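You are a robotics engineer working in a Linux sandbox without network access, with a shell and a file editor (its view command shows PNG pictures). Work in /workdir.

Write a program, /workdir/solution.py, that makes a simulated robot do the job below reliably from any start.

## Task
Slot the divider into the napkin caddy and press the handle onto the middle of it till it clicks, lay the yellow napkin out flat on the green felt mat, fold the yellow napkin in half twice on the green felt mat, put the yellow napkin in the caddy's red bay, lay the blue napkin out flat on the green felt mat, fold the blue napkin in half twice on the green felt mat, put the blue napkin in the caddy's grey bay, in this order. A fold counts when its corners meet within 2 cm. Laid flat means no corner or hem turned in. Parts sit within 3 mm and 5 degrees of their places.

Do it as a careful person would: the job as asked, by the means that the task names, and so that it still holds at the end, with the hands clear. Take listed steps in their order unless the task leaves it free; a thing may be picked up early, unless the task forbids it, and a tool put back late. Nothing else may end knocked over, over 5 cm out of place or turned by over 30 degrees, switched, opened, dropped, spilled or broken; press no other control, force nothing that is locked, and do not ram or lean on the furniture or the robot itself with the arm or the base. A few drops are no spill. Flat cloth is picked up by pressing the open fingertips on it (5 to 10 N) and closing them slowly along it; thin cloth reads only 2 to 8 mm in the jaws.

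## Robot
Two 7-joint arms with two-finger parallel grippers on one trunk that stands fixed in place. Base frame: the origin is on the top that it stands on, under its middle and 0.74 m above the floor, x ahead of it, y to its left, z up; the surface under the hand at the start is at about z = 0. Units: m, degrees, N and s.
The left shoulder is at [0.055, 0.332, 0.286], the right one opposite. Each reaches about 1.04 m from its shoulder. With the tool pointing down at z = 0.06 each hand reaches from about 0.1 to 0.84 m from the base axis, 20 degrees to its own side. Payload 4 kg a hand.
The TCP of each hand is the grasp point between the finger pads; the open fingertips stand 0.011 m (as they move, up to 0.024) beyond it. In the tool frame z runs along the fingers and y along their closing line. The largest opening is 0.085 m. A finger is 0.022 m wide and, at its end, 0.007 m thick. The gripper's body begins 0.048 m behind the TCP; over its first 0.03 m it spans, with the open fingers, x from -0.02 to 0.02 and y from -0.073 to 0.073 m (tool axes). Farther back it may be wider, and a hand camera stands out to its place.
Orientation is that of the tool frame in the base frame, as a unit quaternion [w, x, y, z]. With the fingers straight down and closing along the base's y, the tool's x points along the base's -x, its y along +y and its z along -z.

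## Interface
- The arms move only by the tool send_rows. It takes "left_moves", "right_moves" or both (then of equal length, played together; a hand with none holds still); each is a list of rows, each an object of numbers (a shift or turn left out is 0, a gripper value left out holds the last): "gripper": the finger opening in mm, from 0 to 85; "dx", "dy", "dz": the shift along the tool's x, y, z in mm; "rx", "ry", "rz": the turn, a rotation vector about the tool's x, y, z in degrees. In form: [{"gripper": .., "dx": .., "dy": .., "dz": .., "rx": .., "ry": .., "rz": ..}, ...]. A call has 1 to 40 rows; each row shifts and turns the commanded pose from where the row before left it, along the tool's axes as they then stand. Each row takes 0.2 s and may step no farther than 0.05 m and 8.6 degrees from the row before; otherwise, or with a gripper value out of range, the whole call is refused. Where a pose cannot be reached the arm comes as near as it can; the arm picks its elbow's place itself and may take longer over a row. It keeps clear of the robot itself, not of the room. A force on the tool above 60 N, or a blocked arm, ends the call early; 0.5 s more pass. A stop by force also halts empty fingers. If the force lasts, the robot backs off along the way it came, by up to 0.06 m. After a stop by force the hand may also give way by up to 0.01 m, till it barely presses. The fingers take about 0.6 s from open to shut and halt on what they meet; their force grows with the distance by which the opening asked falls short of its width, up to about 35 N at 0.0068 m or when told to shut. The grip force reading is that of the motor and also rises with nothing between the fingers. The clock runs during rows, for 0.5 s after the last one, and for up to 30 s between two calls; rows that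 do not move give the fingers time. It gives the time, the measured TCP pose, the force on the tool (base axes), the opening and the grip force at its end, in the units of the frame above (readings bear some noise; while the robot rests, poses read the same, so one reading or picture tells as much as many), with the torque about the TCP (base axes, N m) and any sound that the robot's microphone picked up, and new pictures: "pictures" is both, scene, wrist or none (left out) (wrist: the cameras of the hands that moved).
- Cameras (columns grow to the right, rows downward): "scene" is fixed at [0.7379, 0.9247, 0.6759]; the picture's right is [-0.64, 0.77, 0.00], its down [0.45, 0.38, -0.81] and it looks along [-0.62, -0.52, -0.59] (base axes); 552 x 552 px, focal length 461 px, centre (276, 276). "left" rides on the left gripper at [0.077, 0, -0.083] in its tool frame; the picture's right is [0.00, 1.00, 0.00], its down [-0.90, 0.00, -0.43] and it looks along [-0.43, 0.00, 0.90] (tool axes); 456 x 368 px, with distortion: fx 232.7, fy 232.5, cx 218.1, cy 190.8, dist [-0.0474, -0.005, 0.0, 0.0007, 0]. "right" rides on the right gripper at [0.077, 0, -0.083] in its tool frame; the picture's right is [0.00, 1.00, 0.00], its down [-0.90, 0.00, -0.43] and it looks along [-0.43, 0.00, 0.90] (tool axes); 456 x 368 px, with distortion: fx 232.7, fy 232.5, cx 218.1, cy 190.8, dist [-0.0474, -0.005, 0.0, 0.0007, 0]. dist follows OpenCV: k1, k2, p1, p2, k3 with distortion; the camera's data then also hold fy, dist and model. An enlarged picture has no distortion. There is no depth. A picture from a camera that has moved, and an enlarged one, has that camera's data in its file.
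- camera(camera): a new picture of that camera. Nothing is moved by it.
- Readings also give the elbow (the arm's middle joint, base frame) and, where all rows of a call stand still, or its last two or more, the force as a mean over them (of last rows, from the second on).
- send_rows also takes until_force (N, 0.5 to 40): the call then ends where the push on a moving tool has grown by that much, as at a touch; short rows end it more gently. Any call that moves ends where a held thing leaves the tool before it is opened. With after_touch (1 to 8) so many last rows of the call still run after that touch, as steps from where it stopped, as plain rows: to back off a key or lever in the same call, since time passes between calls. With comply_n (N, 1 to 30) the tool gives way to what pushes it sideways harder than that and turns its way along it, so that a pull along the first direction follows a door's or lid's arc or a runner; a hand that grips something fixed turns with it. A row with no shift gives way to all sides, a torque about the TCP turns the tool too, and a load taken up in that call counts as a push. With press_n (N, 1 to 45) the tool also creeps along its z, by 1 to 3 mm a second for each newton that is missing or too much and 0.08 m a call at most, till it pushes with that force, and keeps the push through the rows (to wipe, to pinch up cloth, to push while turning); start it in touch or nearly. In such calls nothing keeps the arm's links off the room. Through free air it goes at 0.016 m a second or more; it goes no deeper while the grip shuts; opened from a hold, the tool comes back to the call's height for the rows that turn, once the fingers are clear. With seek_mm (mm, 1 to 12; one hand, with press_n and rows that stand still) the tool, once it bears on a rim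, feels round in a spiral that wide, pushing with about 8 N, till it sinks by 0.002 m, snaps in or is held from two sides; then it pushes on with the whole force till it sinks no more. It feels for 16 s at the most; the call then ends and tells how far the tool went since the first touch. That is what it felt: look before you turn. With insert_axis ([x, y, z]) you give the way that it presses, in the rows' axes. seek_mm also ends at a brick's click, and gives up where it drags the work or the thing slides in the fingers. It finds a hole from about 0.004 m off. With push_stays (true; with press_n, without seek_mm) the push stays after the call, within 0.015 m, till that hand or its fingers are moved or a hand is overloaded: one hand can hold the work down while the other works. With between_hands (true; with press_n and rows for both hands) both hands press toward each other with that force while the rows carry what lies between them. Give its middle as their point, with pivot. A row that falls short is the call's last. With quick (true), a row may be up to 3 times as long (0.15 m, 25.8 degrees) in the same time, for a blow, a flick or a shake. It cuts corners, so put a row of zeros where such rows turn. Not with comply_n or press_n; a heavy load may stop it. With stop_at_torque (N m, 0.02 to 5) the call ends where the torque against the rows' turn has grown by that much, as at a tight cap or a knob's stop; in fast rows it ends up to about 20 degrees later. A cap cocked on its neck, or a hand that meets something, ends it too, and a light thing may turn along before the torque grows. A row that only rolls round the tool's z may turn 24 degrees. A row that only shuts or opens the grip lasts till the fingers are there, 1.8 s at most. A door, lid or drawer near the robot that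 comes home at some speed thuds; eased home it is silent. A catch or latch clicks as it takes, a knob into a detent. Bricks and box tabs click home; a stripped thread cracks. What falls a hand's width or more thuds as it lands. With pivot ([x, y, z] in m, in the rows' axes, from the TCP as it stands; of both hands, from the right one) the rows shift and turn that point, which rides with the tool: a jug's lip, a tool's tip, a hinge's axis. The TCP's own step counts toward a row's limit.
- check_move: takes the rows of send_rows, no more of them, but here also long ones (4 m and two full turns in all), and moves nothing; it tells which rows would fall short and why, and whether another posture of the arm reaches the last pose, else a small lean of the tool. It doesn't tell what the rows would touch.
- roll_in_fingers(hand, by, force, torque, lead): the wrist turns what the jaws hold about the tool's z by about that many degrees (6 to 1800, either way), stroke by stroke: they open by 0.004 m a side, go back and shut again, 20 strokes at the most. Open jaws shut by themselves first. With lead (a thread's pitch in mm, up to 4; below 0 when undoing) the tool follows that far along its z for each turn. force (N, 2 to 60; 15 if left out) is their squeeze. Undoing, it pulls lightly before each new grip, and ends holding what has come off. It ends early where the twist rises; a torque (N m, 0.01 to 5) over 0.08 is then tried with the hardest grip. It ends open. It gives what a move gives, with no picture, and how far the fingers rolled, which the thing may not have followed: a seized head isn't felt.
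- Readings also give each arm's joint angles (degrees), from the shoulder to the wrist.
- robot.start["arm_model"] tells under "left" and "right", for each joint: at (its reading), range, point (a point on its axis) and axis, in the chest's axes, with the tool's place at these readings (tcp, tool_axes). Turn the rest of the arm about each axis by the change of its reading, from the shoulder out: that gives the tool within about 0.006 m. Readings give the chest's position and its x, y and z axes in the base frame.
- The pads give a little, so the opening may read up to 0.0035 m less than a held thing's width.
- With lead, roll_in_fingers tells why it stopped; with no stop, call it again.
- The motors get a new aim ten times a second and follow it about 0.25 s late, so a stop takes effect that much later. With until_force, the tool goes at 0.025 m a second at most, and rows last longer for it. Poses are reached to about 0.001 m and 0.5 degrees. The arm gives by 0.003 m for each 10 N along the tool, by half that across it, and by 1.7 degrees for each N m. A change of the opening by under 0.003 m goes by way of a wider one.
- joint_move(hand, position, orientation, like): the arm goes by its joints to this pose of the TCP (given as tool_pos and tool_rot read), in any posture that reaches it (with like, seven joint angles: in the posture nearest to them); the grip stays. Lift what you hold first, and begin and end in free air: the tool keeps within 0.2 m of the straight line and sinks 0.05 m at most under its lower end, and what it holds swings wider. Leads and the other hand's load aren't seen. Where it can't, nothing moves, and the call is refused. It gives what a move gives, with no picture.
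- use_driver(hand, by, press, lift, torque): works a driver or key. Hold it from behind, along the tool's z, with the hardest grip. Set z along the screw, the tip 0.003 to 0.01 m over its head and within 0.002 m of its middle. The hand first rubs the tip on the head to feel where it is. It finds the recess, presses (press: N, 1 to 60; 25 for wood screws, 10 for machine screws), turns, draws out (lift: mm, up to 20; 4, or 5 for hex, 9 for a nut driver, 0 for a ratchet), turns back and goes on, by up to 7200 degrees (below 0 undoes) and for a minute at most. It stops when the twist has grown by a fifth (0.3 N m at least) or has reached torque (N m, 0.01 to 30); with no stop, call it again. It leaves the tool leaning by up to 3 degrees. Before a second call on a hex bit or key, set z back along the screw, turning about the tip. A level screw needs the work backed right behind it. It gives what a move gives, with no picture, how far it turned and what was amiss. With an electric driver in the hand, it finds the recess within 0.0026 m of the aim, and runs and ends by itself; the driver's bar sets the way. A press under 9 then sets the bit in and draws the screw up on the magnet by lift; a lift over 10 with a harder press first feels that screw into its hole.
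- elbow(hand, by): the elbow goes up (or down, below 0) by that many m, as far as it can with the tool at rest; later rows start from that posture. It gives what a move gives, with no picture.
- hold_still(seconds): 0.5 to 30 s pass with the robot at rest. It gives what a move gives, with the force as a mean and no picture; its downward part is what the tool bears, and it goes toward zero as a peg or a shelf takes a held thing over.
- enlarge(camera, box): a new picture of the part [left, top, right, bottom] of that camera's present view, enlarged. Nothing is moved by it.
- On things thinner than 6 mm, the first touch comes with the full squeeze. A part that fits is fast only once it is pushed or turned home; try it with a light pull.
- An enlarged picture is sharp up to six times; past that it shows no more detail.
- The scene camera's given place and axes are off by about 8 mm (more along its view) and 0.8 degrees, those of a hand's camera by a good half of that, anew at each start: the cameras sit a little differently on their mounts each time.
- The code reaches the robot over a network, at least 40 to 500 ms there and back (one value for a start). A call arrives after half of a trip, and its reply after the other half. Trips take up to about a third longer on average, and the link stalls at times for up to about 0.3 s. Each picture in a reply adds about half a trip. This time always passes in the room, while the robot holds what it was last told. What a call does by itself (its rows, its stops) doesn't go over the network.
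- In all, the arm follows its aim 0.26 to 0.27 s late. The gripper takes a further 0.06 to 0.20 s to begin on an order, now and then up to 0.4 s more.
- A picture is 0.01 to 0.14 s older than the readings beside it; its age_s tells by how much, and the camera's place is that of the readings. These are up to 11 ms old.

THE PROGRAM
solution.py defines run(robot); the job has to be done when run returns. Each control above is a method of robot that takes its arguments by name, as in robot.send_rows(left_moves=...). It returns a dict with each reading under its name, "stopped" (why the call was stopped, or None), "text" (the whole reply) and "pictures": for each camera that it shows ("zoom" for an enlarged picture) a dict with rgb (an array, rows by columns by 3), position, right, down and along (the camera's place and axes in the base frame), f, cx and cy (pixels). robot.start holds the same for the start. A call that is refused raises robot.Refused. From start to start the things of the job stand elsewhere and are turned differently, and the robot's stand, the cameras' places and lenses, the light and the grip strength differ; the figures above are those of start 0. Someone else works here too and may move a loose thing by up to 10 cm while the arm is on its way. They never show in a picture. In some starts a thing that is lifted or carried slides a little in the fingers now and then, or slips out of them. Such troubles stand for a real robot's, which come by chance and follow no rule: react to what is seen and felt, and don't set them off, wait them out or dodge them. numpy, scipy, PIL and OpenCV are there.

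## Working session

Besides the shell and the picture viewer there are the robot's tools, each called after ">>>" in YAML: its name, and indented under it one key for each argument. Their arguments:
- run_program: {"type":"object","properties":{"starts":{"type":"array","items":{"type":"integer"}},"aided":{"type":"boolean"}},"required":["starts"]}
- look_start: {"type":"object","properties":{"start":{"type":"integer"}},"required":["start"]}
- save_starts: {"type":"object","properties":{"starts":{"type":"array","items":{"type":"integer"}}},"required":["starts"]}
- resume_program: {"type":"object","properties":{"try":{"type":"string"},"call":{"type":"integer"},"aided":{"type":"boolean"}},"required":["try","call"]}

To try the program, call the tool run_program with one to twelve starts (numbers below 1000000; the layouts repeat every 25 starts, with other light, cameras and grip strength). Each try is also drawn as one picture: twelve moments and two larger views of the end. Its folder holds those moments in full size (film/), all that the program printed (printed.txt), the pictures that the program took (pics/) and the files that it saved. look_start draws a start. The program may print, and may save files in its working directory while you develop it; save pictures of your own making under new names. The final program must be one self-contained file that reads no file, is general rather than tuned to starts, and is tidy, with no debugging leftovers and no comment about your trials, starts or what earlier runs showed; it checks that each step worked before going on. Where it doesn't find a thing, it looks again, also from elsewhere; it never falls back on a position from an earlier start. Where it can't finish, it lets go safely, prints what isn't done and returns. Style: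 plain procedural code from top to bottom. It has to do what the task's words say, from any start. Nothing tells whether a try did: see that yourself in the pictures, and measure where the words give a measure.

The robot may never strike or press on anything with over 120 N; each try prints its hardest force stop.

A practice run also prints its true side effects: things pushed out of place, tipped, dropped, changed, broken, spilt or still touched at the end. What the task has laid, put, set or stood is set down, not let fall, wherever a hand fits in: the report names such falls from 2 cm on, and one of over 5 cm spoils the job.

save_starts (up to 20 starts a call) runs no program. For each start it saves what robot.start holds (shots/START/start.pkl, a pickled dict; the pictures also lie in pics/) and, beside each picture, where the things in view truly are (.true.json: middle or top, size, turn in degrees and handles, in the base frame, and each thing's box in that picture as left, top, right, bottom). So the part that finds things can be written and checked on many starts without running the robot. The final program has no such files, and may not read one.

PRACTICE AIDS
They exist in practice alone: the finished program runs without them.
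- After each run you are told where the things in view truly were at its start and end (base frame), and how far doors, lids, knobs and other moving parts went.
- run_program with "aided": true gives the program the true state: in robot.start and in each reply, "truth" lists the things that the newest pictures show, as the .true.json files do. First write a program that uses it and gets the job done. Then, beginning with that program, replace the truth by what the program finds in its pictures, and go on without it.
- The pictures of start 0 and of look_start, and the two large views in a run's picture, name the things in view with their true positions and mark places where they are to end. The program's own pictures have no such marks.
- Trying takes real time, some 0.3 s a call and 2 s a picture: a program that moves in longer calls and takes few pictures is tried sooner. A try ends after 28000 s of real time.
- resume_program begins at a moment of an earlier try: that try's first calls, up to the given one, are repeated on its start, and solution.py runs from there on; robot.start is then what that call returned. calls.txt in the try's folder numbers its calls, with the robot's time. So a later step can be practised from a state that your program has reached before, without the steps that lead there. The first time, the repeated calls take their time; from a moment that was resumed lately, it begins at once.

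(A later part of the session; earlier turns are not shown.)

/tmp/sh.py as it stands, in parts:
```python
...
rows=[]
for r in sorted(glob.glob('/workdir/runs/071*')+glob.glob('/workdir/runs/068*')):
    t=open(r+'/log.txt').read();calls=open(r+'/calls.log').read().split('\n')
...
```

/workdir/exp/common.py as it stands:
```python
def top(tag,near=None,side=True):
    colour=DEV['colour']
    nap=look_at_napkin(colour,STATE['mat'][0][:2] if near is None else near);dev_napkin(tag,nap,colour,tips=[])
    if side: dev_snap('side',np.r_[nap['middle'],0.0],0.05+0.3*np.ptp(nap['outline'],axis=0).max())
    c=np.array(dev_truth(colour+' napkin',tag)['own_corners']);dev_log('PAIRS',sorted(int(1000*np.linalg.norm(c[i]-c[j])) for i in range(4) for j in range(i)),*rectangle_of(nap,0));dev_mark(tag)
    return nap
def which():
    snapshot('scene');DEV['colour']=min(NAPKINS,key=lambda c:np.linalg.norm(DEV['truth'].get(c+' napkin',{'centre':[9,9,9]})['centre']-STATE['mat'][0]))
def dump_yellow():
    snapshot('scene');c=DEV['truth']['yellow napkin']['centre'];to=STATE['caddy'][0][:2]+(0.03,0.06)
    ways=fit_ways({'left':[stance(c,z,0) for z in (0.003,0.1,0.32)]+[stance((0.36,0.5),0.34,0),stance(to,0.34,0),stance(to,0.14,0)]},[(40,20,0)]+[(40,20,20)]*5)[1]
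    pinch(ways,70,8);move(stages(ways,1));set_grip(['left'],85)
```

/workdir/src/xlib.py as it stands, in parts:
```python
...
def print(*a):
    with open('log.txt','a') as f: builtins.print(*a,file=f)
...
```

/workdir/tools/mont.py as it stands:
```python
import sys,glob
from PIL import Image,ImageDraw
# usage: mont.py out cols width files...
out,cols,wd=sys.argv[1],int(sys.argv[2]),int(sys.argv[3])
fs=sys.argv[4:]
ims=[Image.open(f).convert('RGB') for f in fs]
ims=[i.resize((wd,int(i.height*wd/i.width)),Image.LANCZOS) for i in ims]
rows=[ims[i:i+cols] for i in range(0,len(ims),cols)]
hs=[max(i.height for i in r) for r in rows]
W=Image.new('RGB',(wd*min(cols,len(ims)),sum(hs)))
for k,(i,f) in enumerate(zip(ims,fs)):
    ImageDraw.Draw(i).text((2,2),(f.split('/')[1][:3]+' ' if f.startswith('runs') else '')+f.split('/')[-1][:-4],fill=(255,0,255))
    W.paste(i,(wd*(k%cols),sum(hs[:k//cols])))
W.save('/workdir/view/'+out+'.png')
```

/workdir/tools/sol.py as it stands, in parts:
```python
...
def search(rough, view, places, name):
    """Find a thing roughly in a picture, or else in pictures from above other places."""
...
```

```bash
cd /workdir && cat > tools/f3.py <<'EOF'
import sys,re,glob,pickle,numpy as np
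for run in sys.argv[1:]:
  for r in sorted(glob.glob('/workdir/runs/%s*'%run)):
    flats=[int(f.split('/')[-1].split('_')[0]) for f in glob.glob(r+'/d/*_flat.png')];o=None;s=''
    for l in open(r+'/log.txt'):
        m=re.match(r'\[(\d+) \d+s\] TRUTH  (\w+ napkin) (\[\[.*?\]\])',l)
        if m:
            c=np.array(eval(m.group(3)))*1000
            if int(m.group(1)) in flats:
                k=np.argsort(-c[:,1]);L,R=(sorted(p,key=lambda k:c[k,0]) for p in (k[:2],k[2:]));o=[L[0],L[1],R[1],R[0]]
        m=re.search(r'NOTE (F2|PU|BAY)',l)
        if m and o:
            d=c[o]-c[o[2]]*[1,1,0]
            if m.group(1)=='BAY': d=np.c_[d[:,1],-d[:,0],d[:,2]]
            if m.group(1)=='F2': s+='\n%s '%r[-3:]
            s+=m.group(1)+' '+' '.join('%3d,%3d,%3d'%tuple(p) for p in d[[0,1,3]])+' z%3d | '%d[2,2]
    print(s,end='')
EOF
python3 tools/f3.py 072 073; f=""; for s in 806 814 812 822; do f="$f $(ls runs/073_start$s/d/*_pushed.png | head -1) $(ls runs/073_start$s/d/*_shut.png | sed -n 2p) $(ls runs/073_start$s/d/*_hang.png | awk -F/ -v L=$(ls runs/073_start$s/d/*_laid.png | head -1 | xargs basename | cut -c1-3) '{ if (substr($4,1,3)+0 < L+0) x=$0 } END {print x}') $(ls runs/073_start$s/d/*_laid.png | head -1) $(ls runs/073_start$s/d/*_bay.png | head -1)"; done; python3 tools/mont.py a 5 330 $f
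```

```text
616 F2   3,-10,  5   4,-16,  5  -5,  3,  5 z  5 | PU   4, -8,-19   4,-13,-21  -3,  2,-15 z-19 | BAY   4, -8,  9   5, -9,  8  -5,  0,  7 z  7 | 
701 F2   2, -9, 17   3,-17,  6  -6,  3,  4 z  4 | PU   9, -9, -5   5,-15,-10  -5,  2, -5 z -9 | BAY   6,-11, 18   6,-13,  8  -5,  4,  7 z  9 | 
702 F2  -3, -1,  6  -2, -8,  6  -8, -3,  4 z  5 | PU  -1, -1,-14  -1, -6,-16  -7, -2,-12 z-17 | BAY   1, -5, 10   2, -8,  9  -7, -4,  8 z  9 | 
703 F2   1,  0,  4   6,-13,  5  -6,  1,  4 z  4 | PU   4, -3,-12   6,-13,-13  -7, -1,-10 z-12 | BAY   3, -5,  8   6,-13,  8  -6,  2,  8 z  7 | 
704 F2   1, 22,  9   6, 13, 17   1, 32,  4 z  4 | PU   5, 16,-13  13,  9,-11   1, 26,-17 z-16 | BAY  -4, 18, 10   4,  9, 17  -4, 25,  7 z  7 | 
707 F2  -3,  3,  4   6, -3,  7  -1,  2,  4 z  4 | PU   0,  1,-21   5, -2,-30  -1,  3,-27 z-29 | BAY  -8,  7, 12  -1,  4, 11 -10,  6,  7 z  7 | 
709 F2  -4,  9,  8   3, -2,  4  -7,  5,  4 z  3 | PU   6, 10,-10   2, -2,-21  -4,  9,-15 z-21 | BAY  -9, 13, 12   0,  2,  7 -11, 10,  7 z  7 | 
713 F2   0, -3,  8   4,-19,  5  -7,  0,  4 z  5 | PU   5, -3, -8   7,-18,-11  -6,  0, -9 z-13 | BAY  -2,  1, 22   4,-14, 20 -43,-39,  7 z  7 | 
713 F2   8,143,  5 -10,125,  5 -36,  7,  4 z  4 | 
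718 F2  -3, -3,  6   0,-16,  9  -8, -1,  4 z  5 | PU   1, -4, -7   6,-15, -8  -7, -2, -7 z-12 | BAY   1, -5, 11   4,-14, 12  -8, -1,  7 z  7 | 
806 F2  -8,  1, 12  -7, -9,  5 -15,  4,  4 z  4 | PU   9,  1,-19  -1, -8,-26 -12,  6,-19 z-35 | BAY   2, -5, 25   0, -8, 10 -15,  3,  7 z  7 | 
812 F2  -6, -1, 16  -1, -7,  8  -8, -1,  4 z  4 | PU   5,  0,-10   3, -6,-19 -13, -1,-20 z-23 | BAY  -6, -5, 18   0, -8,  9  -8, -2,  7 z  7 | 
814 F2  -9,  2,  6  -4, -8,  7 -13,  3,  4 z  4 | PU   7,  3,-41   6, -4,-45 -10,  5,-29 z-50 | BAY  28,-10,  8  22, -7,  7 -22,  5,  7 z  7 | 
814 F2 125,203,  4 114, 55,  5  74,131,  5 z  4 | 
815 F2  -7,  5,  4   0, -4,  6  -1,  3,  4 z  4 | PU   4,  4,-10   6, -3,-18   0,  3,-21 z-22 | BAY  -8,  3,  9   1, -3,  9  -6,  1,  7 z  7 | 
817 F2  -6, 14, 11  -7, 13,  8 -21, 14,  4 z  4 | PU  -2, 14,  0  -3, 14, -2 -20, 15, -1 z-11 | BAY  -6, 13, 17  -4, 13, 11 -22, 15,  7 z  7 | 
819 F2  -9,  6,  6  -2,-11,  7 -10,  3,  4 z  4 | PU  -3,  5, -7  -1,-10,-13  -9,  3,-14 z-18 | BAY  -8,  4, 11  -2, -9, 11 -10,  2,  7 z  7 | 
820 F2  -9,  0, 15  -6, -5,  5 -12,  4,  4 z  4 | PU   0, -1,  3  -3, -5, -7  -9,  2, -4 z-11 | BAY  -7, -2, 18  -4, -5,  8 -10,  4,  7 z  7 | 
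822 F2  -3,  4,  4   5, -9, 10  -2,  2,  4 z  4 | PU  10,  5,-21  13, -6,-29   0,  4,-31 z-32 | BAY   5,  5, 21   9,-12, 13  -4, -2,  8 z  7 | 
823 F2 -12, 10,  6  -7,  1,  6  -9, 10,  4 z  3 | 
```

View /workdir/view/a.png

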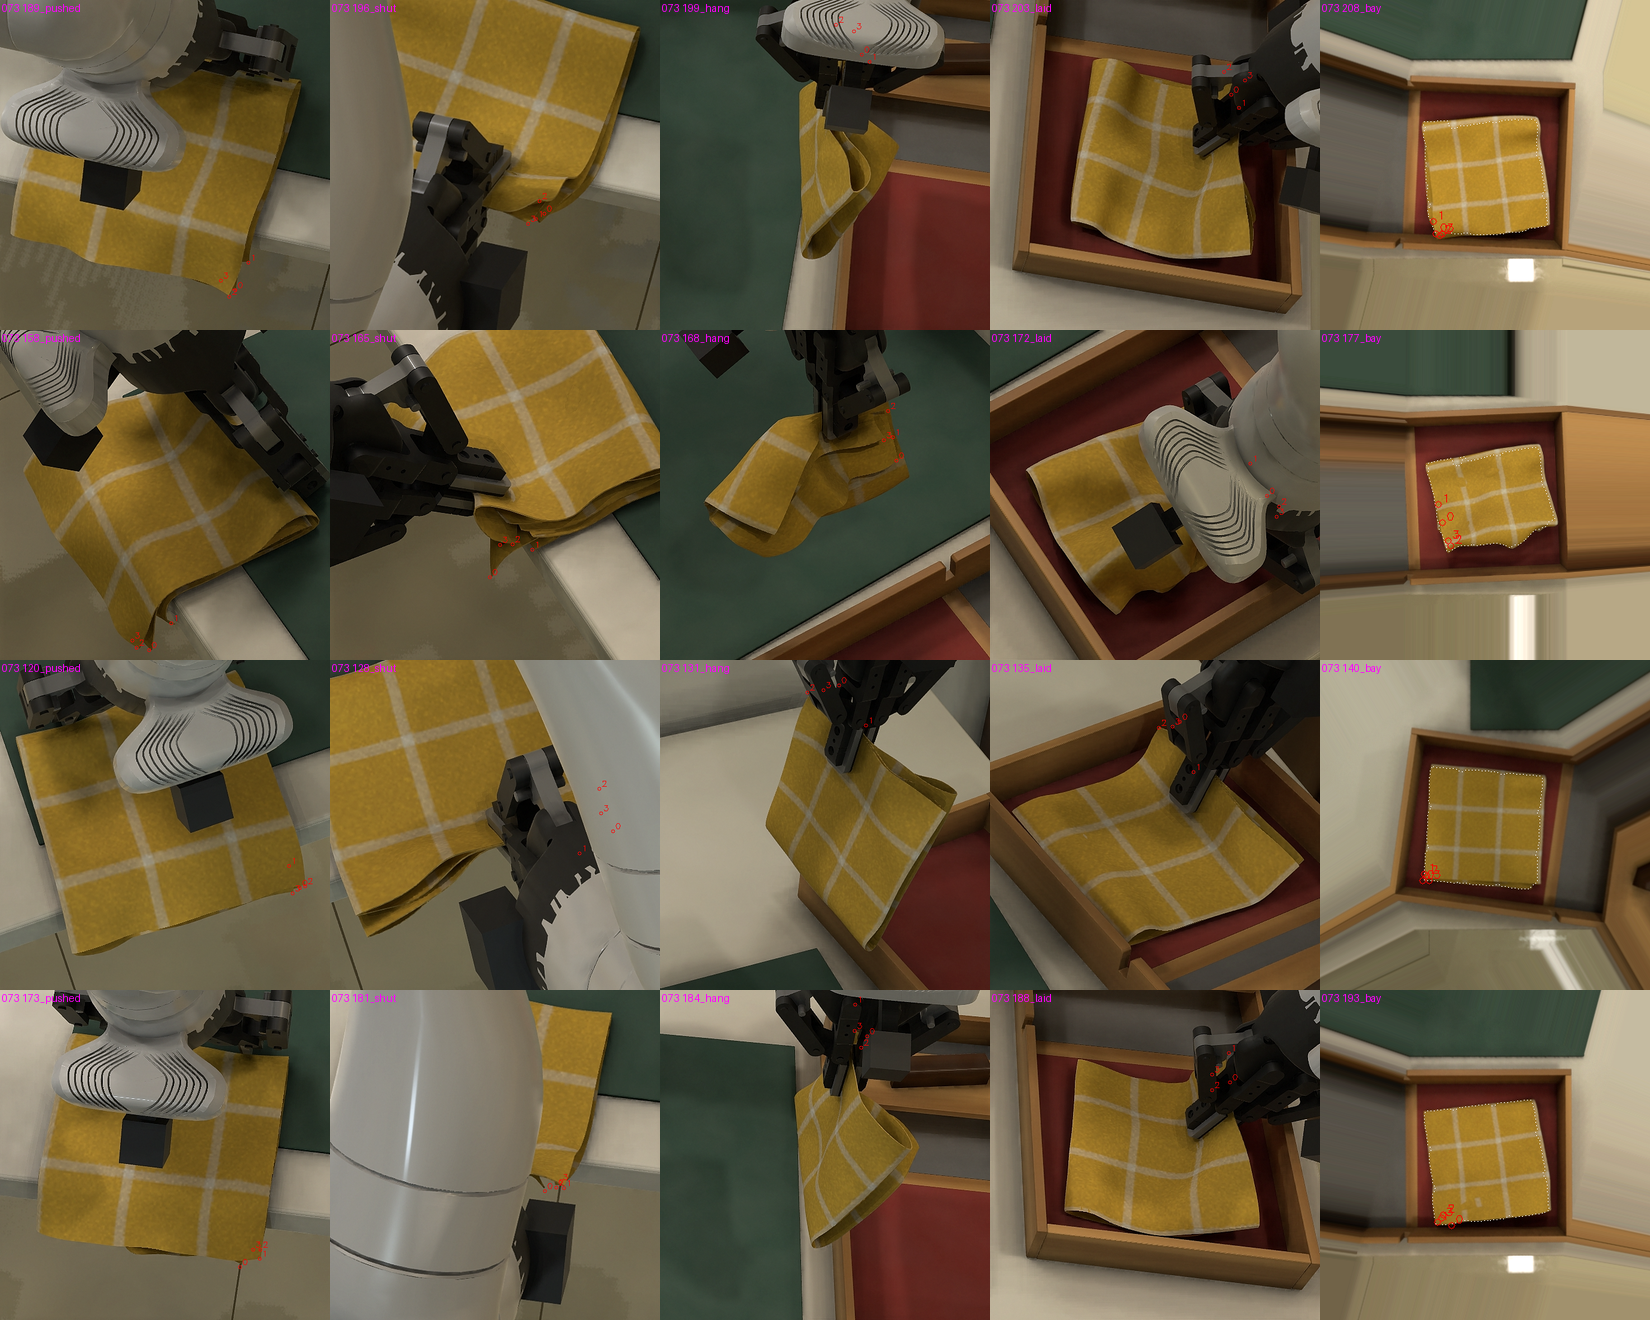

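```bash
cd /workdir && sed -i "s#glob.glob('/workdir/runs/071\*')+glob.glob('/workdir/runs/068\*')#sum((glob.glob('/workdir/runs/%s*'%a) for a in sys.argv[1:]),[])#" /tmp/sh.py && python3 /tmp/sh.py 072 073; python3 tools/mont.py a 6 290 $(for s in 817 806 814 822; do d=runs/073_start$s/d; ls $d/*_laya.png $d/*_layb.png $d/*_fold1.png $d/*_strip.png; ls $d/*_half.png | head -1;  ls $d/*_fold2.png | head -1; done)
```

```text
616 127 2 diag   1 sides 275 276 275 274 pin  0,-38  0, 19 1.6 2.5 gam   3 | Lt,Lb,Rt,Rb   17, -3,-15   16, -8,-14 -248,  3 -251,  0
701 113 2 diag   8 sides 266 277 274 271 pin  0,-17  1, 19 2.0 2.1 gam  11 | Lt,Lb,Rt,Rb   30, -7, -4   17,-16,-15 -245,  4 -249,  1
702 114 2 diag  12 sides 276 273 273 275 pin  0,-40 -2, 19 2.0 2.4 gam  10 | Lt,Lb,Rt,Rb   21,  0,-13   19, -6,-11 -242,  1 -254,  0
703 126 2 diag   7 sides 277 274 274 276 pin  2,-19  0, 18 2.7 2.5 gam   8 | Lt,Lb,Rt,Rb   21,  0,-13   21,-12,-11 -247,  2 -253,  0
704 176 1 diag  -9 sides 274 263 273 269 pin -2,-39  1, 15 1.8 2.5 gam -16 | Lt,Lb,Rt,Rb   16, -8,-17   24,-17,-19 -244,  3 -230,-16
707 151 3 diag  -8 sides 273 273 270 274 pin -1,-14  0, 15 2.4 2.1 gam  -2 | Lt,Lb,Rt,Rb   16, -2,-11   23, -6,-15 -249,  0 -247,  1
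709 122 3 diag   0 sides 275 276 274 273 pin  0,-20  0, 16 1.8 4.4 gam   8 | Lt,Lb,Rt,Rb   19, -1,  0   17,-13,-18 -252, -9 -248, -2
713 135 2 diag   2 sides 272 275 262 275 pin  0,-17 -1, 15 2.0 1.9 gam   9 | Lt,Lb,Rt,Rb   26, -2,-11   24,-16,-13 -243,  2 -248,  0
718 130 2 diag  13 sides 277 274 274 274 pin  1,-39 -1, 19 1.6 2.0 gam   9 | Lt,Lb,Rt,Rb   22,  0,-10   20,-12, -6 -247,  1 -253,  0Traceback (most recent call last):
  File "/tmp/sh.py", line 15, in <module>
    pin=[l for l in calls if l and fl<int(l.split()[0])<n and 'first_fold>pinch ' in l][0]
        ~~~~~~~~~~~~~~~~~~~~~~~~~~~~~~~~~~~~~~~~~~~~~~~~~~~~~~~~~~~~~~~~~~~~~~~~~~~~~~~^^^
IndexError: list index out of range
```

View /workdir/view/a.png

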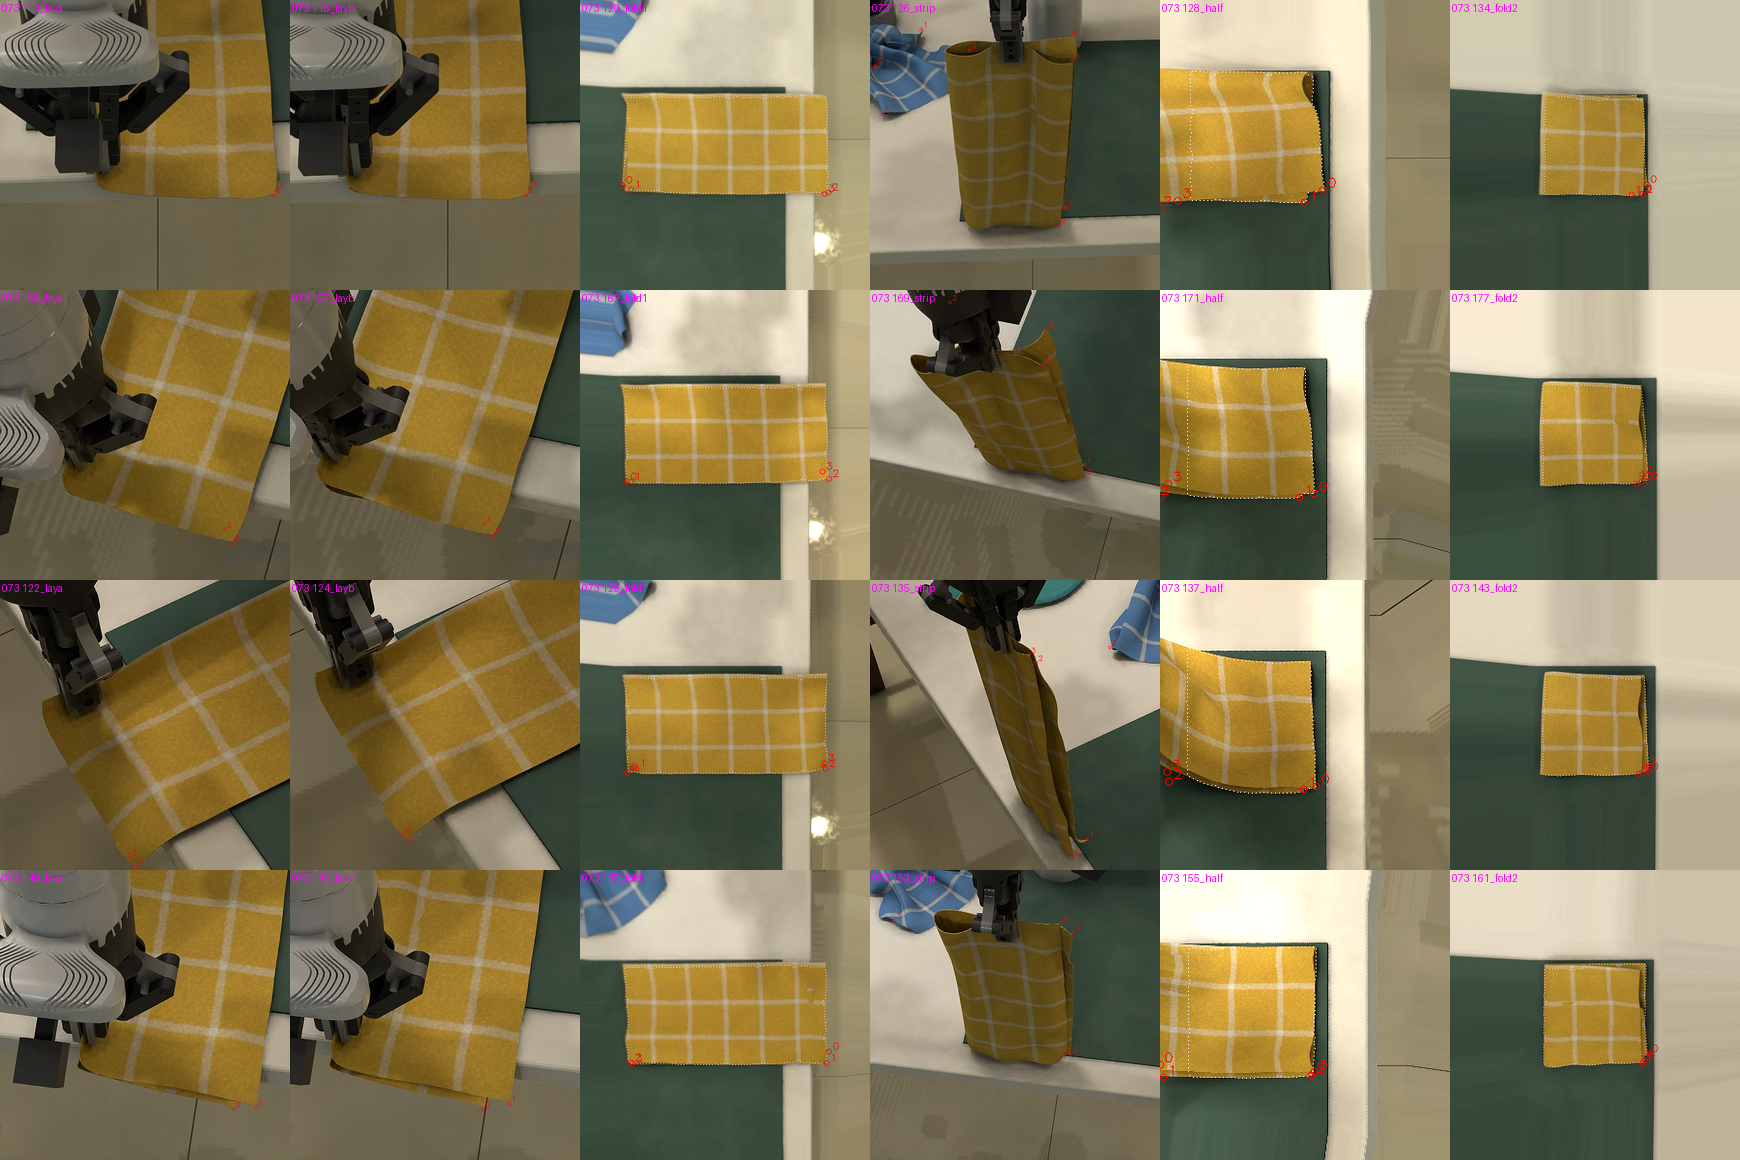

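```bash
cd /workdir; wc -l src/*.py; cat src/70_fold.py
```

```text
   407 src/10_core.py
   255 src/20_vision.py
   132 src/30_survey.py
   334 src/40_caddy.py
   115 src/50_cloth.py
   276 src/60_spread.py
   202 src/70_fold.py
    96 src/80_run.py
   111 src/90_dev.py
   121 src/xlib.py
  2049 total
# ---------------------------------------------------------------- folding

# How a napkin that hangs by its middle line is laid down: the fingertips' way from where its hems end up, and their height.
FOLDING_ARC = [(-0.075, 0.122), (-0.025, 0.107), (0.025, 0.082), (0.065, 0.045), (0.091, 0.015), (0.116, 0.014), (0.14, 0.014), (0.14, 0.07)]
# How a folded napkin is drawn into its bay and left: the fingertips' way from the bay's middle, their height, and the fingers' pitch.
STOWING_ARC = [(-0.125, 0.2, 0), (-0.125, 0.13, 0), (-0.05, 0.1, 10), (0.003, 0.06, 18), (0.036, 0.018, 18), (0.04, 0.05, 12), (0.04, 0.12, 0)]
# How far a folded napkin has to jut out over the table's edge for a finger to get under it, and how far that finger keeps from the edge.
OVERHANG, CLAMP_GAP = 0.027, 0.004
# A folded napkin is carried this far off its middle, toward its four loose corners, so that they cannot flop over.
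OFF_MIDDLE = 0.018


def planned(*request):
    cost, ways = fit_ways(*request)
    dev_log("plan", sys._getframe(1).f_code.co_name, cost, *[np.round(np.array(w)[[0, -1], 3:]).astype(int).tolist() for w in (ways or {}).values()])  # DEV
    if cost > 100:
        raise Setback("the napkin or its place is out of reach")
    return ways


def rectangle_of(napkin, course):
    """The middle, heading and half sizes (along and across that heading) of the rectangle that fits the outline."""
    line = napkin["outline"][::2]
    middle, _, angle = cv2.minAreaRect((line * 1000).astype(np.float32))
    middle, course = np.array(middle) / 1000, course + wrap(angle - course, 90)

    def misses(x):
        return (np.abs((line - x[:2]) @ turn("z", 500 * x[2])[:2, :2]) - x[3:]).max(1)

    half = np.abs((line - middle) @ turn("z", course)[:2, :2]).max(0)
    x = least_squares(misses, np.r_[middle, course / 500, half], loss="soft_l1", f_scale=0.002).x
    return x[:2], 500 * x[2], x[3:]


def lies_folded(napkin, folds, course):
    """Whether the napkin is folded so many times, edge on edge. Its loose corners lie ahead and to the left, looking along course."""
    middle, course, half = rectangle_of(napkin, course)
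    axes = turn("z", course)[:2, :2].T
    corners = middle + (half * [[1, 1], [-1, 1], [-1, -1], [1, -1]]) @ axes
    gap = np.linalg.norm(np.linspace(corners, np.roll(corners, -1, 0), 12).reshape(-1, 1, 2) - napkin["outline"], axis=2).min(1).max()
    if folds == 1:
        dev_log("NOTE", "rect", *(2000 * half).round().astype(int), "g%d" % (1000 * gap))  # DEV
        return gap < 0.016 and np.all(np.abs(2 * half - (SIDE - 0.004, SIDE / 2 - 0.005)) < (0.012, 0.0065))
    # The stripes tell how far the top layer's corner lies back from those under it.
    insets = np.arange(0.022, 0.07, CELL)
    paleness = value_at(napkin, "paleness", corners[0] - np.stack(np.meshgrid(insets, insets), -1) @ axes)
    back = np.hypot(*[insets[ndimage.gaussian_filter1d(paleness.mean(axis), 2).argmax()] - FIRST_STRIPE for axis in (0, 1)])
    dev_log("NOTE", "rect", *(2000 * half).round().astype(int), "g%d" % (1000 * gap), "b%d" % (1000 * back))  # DEV
    return gap < 0.0092 and back < 0.0145 and np.abs(2 * half - SIDE / 2 + 0.001).max() < 0.0065


def first_fold(square):
    """Lift the flat napkin by its middle line and lay it down doubled, so that one end juts out over the table's edge."""
    middle, line = square.mean(0), 90 + wrap(heading(square[1] - square[0]), 90)
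    hem = np.array([STATE["front"] + OVERHANG - 0.005 - SIDE / 2, STATE["mat"][0][1] - 0.032])
    places = [(middle, z, line, 0) for z in (MAT_TOP, 0.07, 0.15)] + [((middle + hem) / 2 + (0, 0.025), 0.155, 45, 12)]
    places += [(hem - (0, ahead), z, 0, np.interp(ahead, (0, 0.1), (25, 0))) for ahead, z in FOLDING_ARC]
    wanted = {hand: [stance(xy + sign * (SIDE / 2 - (0.021 if i else 0.019)) * toward(yaw), z, yaw, (0, lean * (sign < 0)))
                     for i, (xy, z, yaw, lean) in enumerate(places)] for hand, sign in zip(HANDS, (1, -1))}
    ways = planned(wanted, [(0, 15, 0), (5, 15, 10)] + [(10, 20, 20)] * 5 + [(8, 20, 15), (5, 20, 10), (5, 20, 10), (8, 20, 10), (8, 20, 15)])
    pinch(ways, 50)
    move(stages(ways, 1, 5), step=0.02, settle=4)
    check_hold(HANDS)
    move(stages(ways, 5, -3), step=0.015); dev_corners("a"); ways = {h: [w[0]] * 5 + w[-3:] for h, w in ways.items()}  # DEV
    move(stages(ways, 5, -2), step=0.015)
    dev_corners("b")  # DEV
    check_hold(HANDS)
    let_go(stages(ways, -2))
    return hem - (0, 0.066)


def by_lower_tip(xy, z, pitch, mm):
    """The stance of a hand that is pitched toward -x and open by so many mm, with its lower fingertip at a given place."""
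    lower = stance(xy, z, 90, (-pitch, 0))
    return drawn_back(lower - np.r_[pose_of(lower)[1][:, 1], 0, 0, 0] * mm / 2000, -0.013 * (mm / 85) ** 2)


def lift_from_edge(y, lift, flips=(0, 180)):
    """Reach under the part that juts out, so as to take all its layers as they lie, and lift it through these places (x, z, pitch)."""
    wanted = [by_lower_tip((STATE["front"] + x, y), z, pitch, mm) for x, z, pitch, mm in (
        (0.055, 0.05, 40, 80), (0.05, -0.04, 45, 80), (CLAMP_GAP, -0.04, 50, 80), (CLAMP_GAP, 0.005, 50, 80), (CLAMP_GAP, 0.007, 45, 0))]
    wanted += [by_lower_tip((x, y), z, pitch, 0) for x, z, pitch in lift]
    ways = planned({"left": wanted}, [(0, 0, 0)] * 5 + [(0, 5, 5)] * len(lift), flips)
    travel({"left": ways["left"][0], "right": REST["right"]}, grip=80, settle=0)
    move(stages(ways, 1, 4), step=0.012)
    move(stages(ways, 4, 5), step=0.005, grip=(80, 0), settle=3)
    dev_log("NOTE", "W", opening("left")); dev_snap("shut", [STATE["front"], y, 0], 0.09)  # DEV
    check_hold(ways)
    move(stages(ways, 5), step=0.018, settle=4)
    check_hold(ways)


def front_end(colour, expected):
    """The middle of the napkin's end that lies toward the table's edge, as the scene camera sees it past the hand."""
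    napkin = napkin_in(close_up("scene", square_round(expected - (0.03, 0), 0.11, 0)), colour, expected, 0.15, MAT_TOP + 0.003,
                       square_round(expected - (0.03, 0), 0.095, 0))
    dev_napkin("half", napkin, colour, tips=[]); dev_truth(colour + " napkin", "HALF")  # DEV
    if napkin is not None:
        line = napkin["outline"]
        x = np.percentile(line[np.abs(line[:, 1] - expected[1]) < 0.05, 0], 80)
        sides = line[np.abs(line[:, 0] - x + 0.025) < 0.01, 1]
        seen = np.array([x, (sides.max(initial=-1) + sides.min(initial=1)) / 2])
        dev_log("NOTE", "end", *(1000 * (seen - expected)).astype(int), int(1000 * np.ptp(sides)))  # DEV
        if np.linalg.norm(seen - expected) < 0.035:
            return seen
    return expected


def second_fold(colour, napkin):
    """Lift the doubled napkin by the end that juts out, lay its other half on the mat, and bring the held end back over it."""
    def ways_along(arc, slacks):
        return planned({"left": [by_lower_tip(end - (back, 0), *rest) for back, *rest in arc]}, slacks, [180 * (present("left")[3] < 0)])

    middle, _, half = rectangle_of(napkin, 0)
    end, front = np.array([STATE["mat"][0][0] + 0.163, middle[1]]), STATE["front"]
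    depth = middle[0] - half[0] + SIDE + 0.003 - front - CLAMP_GAP
    hang = SIDE - depth
    dev_log("NOTE", "depth", int(1000 * depth))  # DEV
    lift_from_edge(middle[1], [(front + 0.02, 0.06, 45), (end[0] + 0.04, 0.16, 20), (end[0] + 0.036, hang + 0.012, 0)])
    dev_snap("strip", present("left")[:3] - 0.12 * UP, 0.16)  # DEV
    arc = [(-0.036, hang, 0, 0), (0.024, hang - 0.012, 5, 0), (0.074, hang - 0.03, 12, 0), (0.164, hang - 0.118, 25, 0)]
    move(ways_along(arc, [(0, 5, 5)] * 4), step=0.015)
    end = front_end(colour, end) + (-0.006, 0.002)
    arc = [(0.145, 0.1, 25, 0), (0.085, 0.085, 30, 0), (depth + 0.012, 0.04, 40, 0), (depth, 0.016, 45, 0),
           (depth, 0.016, 45, 24), (-0.02, 0.015, 45, 24), (-0.03, 0.06, 45, 24)]
    ways = ways_along(arc, [(0, 5, 5)] * 3 + [(0, 0, 0)] * 4)
    move(stages(ways, 0, 4), step=0.015)
    check_hold(ways)
    move(stages(ways, 4, 5), step=0.005, grip=(0, 24))
    move(stages(ways, 5), step=0.015, settle=0)
    return end - (0.066, 0)


# ---------------------------------------------------------------- stowing

def push_to_edge(colour, napkin):
    """Push the folded napkin by its fold till its open end juts out over the table's edge. Gives the middle of that end."""
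    middle, course, half = rectangle_of(napkin, 0)
    goal = np.array([STATE["front"] + OVERHANG + 0.005, middle[1]])
    start, end = middle - (half[0] + 0.01) * toward(course), goal - (2 * half[0], 0)
    stops = ((start, MAT_TOP, course), (start, 0.06, course), (end, MAT_TOP, 0))
    way = planned({"left": [stance(xy, z, yaw, -20 * toward(yaw)) for xy, z, yaw in stops]}, [(0, 5, 0)] * 3)["left"]
    touch_down({"left": way}, 70, 4)
    move({"left": [present("left", way[0][3]) + way[2] - way[0]]}, step=0.007, press_n=4)
    for _ in range(3):
        dev_log("NOTE", "ov", *dev_overhang(colour))  # DEV
        short = (goal - front_end(colour, goal - (0.01, 0)))[0]
        if short < 0.004:
            break
        shift(["left"], (short, 0, 0), step=0.005, press_n=4)
    dev_snap("pushed", np.r_[STATE["front"] - 0.03, middle[1], 0.0], 0.1)  # DEV
    move({"left": [present("left") + np.r_[-back, 0, up, 0, 0, 0] for back, up in ((0.005, 0.003), (0.03, 0.006), (0.03, 0.06))]}, step=0.015)
    dev_log("NOTE", "PU", dev_pairs(colour)[-1], "ov", *dev_overhang(colour))  # DEV
    return front_end(colour, goal)


def bay_of(colour):
    """The middle of a napkin's bay, and the way along the divider that leads away from the robot."""
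    middle, axes = STATE["caddy"]
    return middle[:2] + (1 if colour == "yellow" else -1) * BAY_MIDDLE * axes[:2, 0], np.sign(axes[1, 1]) * axes[:2, 1]


def plan_stowing(colour, flips):
    bay, out = bay_of(colour)
    yaw = heading(out) + 90
    return planned({"left": [stance(bay + s * out + OFF_MIDDLE * toward(yaw), z, yaw, -pitch * out) for s, z, pitch in STOWING_ARC]},
                   [(5, 10, 16)] * 3 + [(0, 6, 10)] * 4, flips)


def stow(colour, napkin):
    """Lift the folded napkin by its open end, draw it in over the caddy's rim and lay it on the bay's floor, the same side up."""
    above = plan_stowing(colour, (0, 180))["left"][0]
    flips = [180 * (abs(wrap(above[3])) < 90)]
    lift = [(STATE["front"] - back, z, pitch) for back, z, pitch in ((0.015, 0.05, 40), (0.06, 0.1, 15), (0.09, 0.13, 0), (0.1, 0.19, 0))]
    lift_from_edge(push_to_edge(colour, napkin)[1] + OFF_MIDDLE, lift, flips)
    travel({"left": above}, step=0.025, settle=4)
    dev_snap("hang", present("left")[:3] - 0.07 * UP, 0.13); dev_log("NOTE", "H", dev_pairs(colour)[-1], opening("left")); dev_mark("hang")  # DEV
    check_hold(["left"])
    refind_caddy([close_up("scene", corners_of(STATE["caddy"], CADDY_HALF + 0.03)), snapshot("left")])
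    ways = plan_stowing(colour, flips)
    move(stages(ways, 0, -2), step=0.015)
    dev_snap("laid", np.r_[bay_of(colour)[0], 0.02], 0.12); dev_log("NOTE", "L", dev_pairs(colour)[-1])  # DEV
    check_hold(ways)
    let_go(stages(ways, -2))


def look_into_bay(colour):
    """What lies of the napkin on its bay's floor, or None."""
    bay = bay_of(colour)[0]
    floor = corners_of((np.r_[bay, FLOOR], STATE["caddy"][1]), np.array([BAY_HALF - 0.002, BAY_HALF - 0.002, 0]))
    look_down("left", bay, 0.32)
    return napkin_in(close_up("left", square_round(bay, 0.1, FLOOR)), colour, bay, 0.2, FLOOR + 0.004, floor)


def fetch_back(napkin):
    """Take a napkin that lies untidily in its bay out again. Gives its middle and the way it trails."""
    cost, act = min((plan_trail("left", {"grasp": napkin["middle"], "inward": toward(yaw)}) for yaw in (0, -90, 180)), key=lambda plan: plan[0])
    if cost > 100:
        raise Setback("the napkin in the bay is out of reach")
    return act()
```

```bash
cd /workdir; cat src/80_run.py; cat exp/all.py; cat exp/r2.py; cat tools/b.sh
```

```text
# ---------------------------------------------------------------- the job

def clear_hands():
    """Set down over the table what the hands hold, let go of it, lift them, and untwist an arm that has strayed from its posture."""
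    holding = [hand for hand in HANDS if STATE["grip"][hand] == 0 and opening(hand) > 0.0005]
    back = max([0] + [present(hand)[0] - STATE["mat"][0][0] - 0.1 for hand in holding if present(hand)[2] > 0.05])
    if back > 0 and STATE["fitted"] == 2:
        play({hand: track_through([present(hand), present(hand) - [back, 0, 0, 0, 0, 0]]) for hand in HANDS}, step=0.02)
    if holding:
        play({hand: track_through([present(hand), at_height(present(hand), min(0.015, present(hand)[2]))]) for hand in holding},
             step=0.005, until_force=6)
    for hand in HANDS:
        if STATE["grip"][hand] == 0:
            set_grip([hand], min(85, 1000 * opening(hand) + 25))
    play({hand: track_through([present(hand), at_height(present(hand), max(0.16, present(hand)[2]))]) for hand in HANDS}, step=0.02)
    for hand, sign in zip(HANDS, (-1, 1)):
        angles, (pos, rot) = STATE["reply"][hand + "_joint angles"], pose_of(REST[hand])
        if angles[1] < -5 or abs(angles[2]) > 75:
            like = np.insert(joints_at(hand, (pos, rot)), 2, 0) * [sign, 1, sign, 1, sign, 1, sign]
            STATE["reply"] = STATE["robot"].joint_move(hand=hand, position=pos.tolist(), like=like.tolist(),
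                                                       orientation=np.roll(Rotation.from_matrix(rot).as_quat(), 1).tolist())
            STATE["aim"][hand] = measured(hand)


def attempt(step, *arguments):
    """What a step gives, or None if it meets a setback; then the hands let go."""
    try:
        return step(*arguments)
    except (Setback, STATE["robot"].Refused) as setback:
        dev_error()  # DEV
        print("Setback:", setback)
    for _ in range(3):
        try:
            clear_hands()
            break
        except (Setback, STATE["robot"].Refused) as setback:
            dev_error()  # DEV
            print("Setback while letting go:", setback)
    return None


def succeeds(step, *arguments):
    """Try a step a few times, each time from a new look."""
    return any(attempt(lambda: step(*arguments) or True) for _ in range(5))


def advance(colour, memory):
    """Look at a napkin and do what comes next for it. Gives True once it lies folded in its bay."""
    DEV["colour"] = colour  # DEV
    if memory["stage"] == 3:
        napkin = look_into_bay(colour)
        dev_bay(colour, napkin)  # DEV
        if napkin is not None and lies_folded(napkin, 2, 90):
            return True
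        memory["near"], memory["trailed"] = (None, None) if napkin is None else fetch_back(napkin)
        memory.update(stage=2, slides=0)
    near, memory["near"] = memory["near"], None
    napkin = look_at_napkin(colour, near)
    memory["near"] = napkin["middle"]
    dev_look(colour, napkin, memory)  # DEV
    if memory["stage"] >= 2 and lies_folded(napkin, 2, 0):
        memory["stage"] = 3
        stow(colour, napkin)
    elif memory["stage"] >= 1 and lies_folded(napkin, 1, 0) and napkin["outline"][:, 0].max() > STATE["front"] + 0.01:
        memory["stage"] = 2
        memory["near"] = second_fold(colour, napkin)
    else:
        memory["stage"] = 0
        square = flatten_once(napkin, memory)
        if square is not None:
            memory["stage"] = 1
            memory["near"] = first_fold(square)
    return False


def fold_and_stow(colour):
    memory = {"stage": 0, "near": None, "trailed": None, "tried": [], "slides": 0}
    memory = STATE.setdefault("memory " + colour, memory)  # DEV
    return any(attempt(advance, colour, memory) for _ in range(80))


def run(robot):
    begin(robot)
    steps = [("find the mat and the caddy", succeeds, survey), ("slot in the divider", succeeds, slot_divider),
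             ("press on the handle", succeeds, press_handle)]
    steps += [(f"lay out, fold and stow the {colour} napkin", fold_and_stow, colour) for colour in NAPKINS]
    for i, (_, do, what) in enumerate(steps):
        if not do(what):
            print("Not done:", "; ".join(name for name, _, _ in steps[i:]))
            break
        dev_mark("step%d" % i)  # DEV
    else:
        print("The caddy is assembled and both napkins lie folded in their bays.")
    attempt(travel, REST)


seen_folded=lies_folded
def lies_folded(napkin,folds):
    seen_folded(napkin,folds);c=np.array(DEV['truth'][DEV['colour']+' napkin']['own_corners']);p=sorted(np.linalg.norm(c[i]-c[j]) for i in range(4) for j in range(i))
    return p[-1]<0.028 if folds==2 else p[1]<0.02 and p[2]>0.22 and napkin['outline'][:,0].max()>STATE['front']+0.01
def run(robot):
    robot=DevRobot(robot);DEV['until']=950
    try: job(robot)
    except Exception: dev_error()
def run(robot):
    robot=DevRobot(robot);DEV['until']=440;begin(robot)
    try:
        succeeds(survey);t=DEV['truth']['caddy handle'];c=t['centre'];g=bay_of('blue')[0]
        try:
            w=fit_ways({'left':[stance(c,z,t['yaw']) for z in (0.12,0.01,0.12)]+[stance(g,z,t['yaw']) for z in (0.12,0.052,0.13)]},[(0,10,0)]*6)[1]
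            travel({'left':w['left'][0]},grip=45,settle=0);move(stages(w,1,2),step=0.025);set_grip(['left'],0);move(stages(w,2,5));let_go(stages(w,5),45)
        except Exception: dev_error();clear_hands()
        STATE['fitted']=2;note_caddy(STATE['caddy'])
        for colour in NAPKINS: fold_and_stow(colour);DEV['until']-=150*(STATE['reply']['t']>300)
    except Exception: dev_error()
cd /workdir; (echo "import glob; VAR=max(int(f.split('/')[-1][:3]) for f in glob.glob('/workdir/runs/*') if glob.glob(f+'/film.png'))-$(ls runs | tail -n 1 | cut -c1-3 | sed 's/^0*//')"; cat exp/common.py exp/$1.py) > /tmp/main.py; python3 tools/build.py dev /tmp/main.py; rm -f view/a.png; date +%T
```

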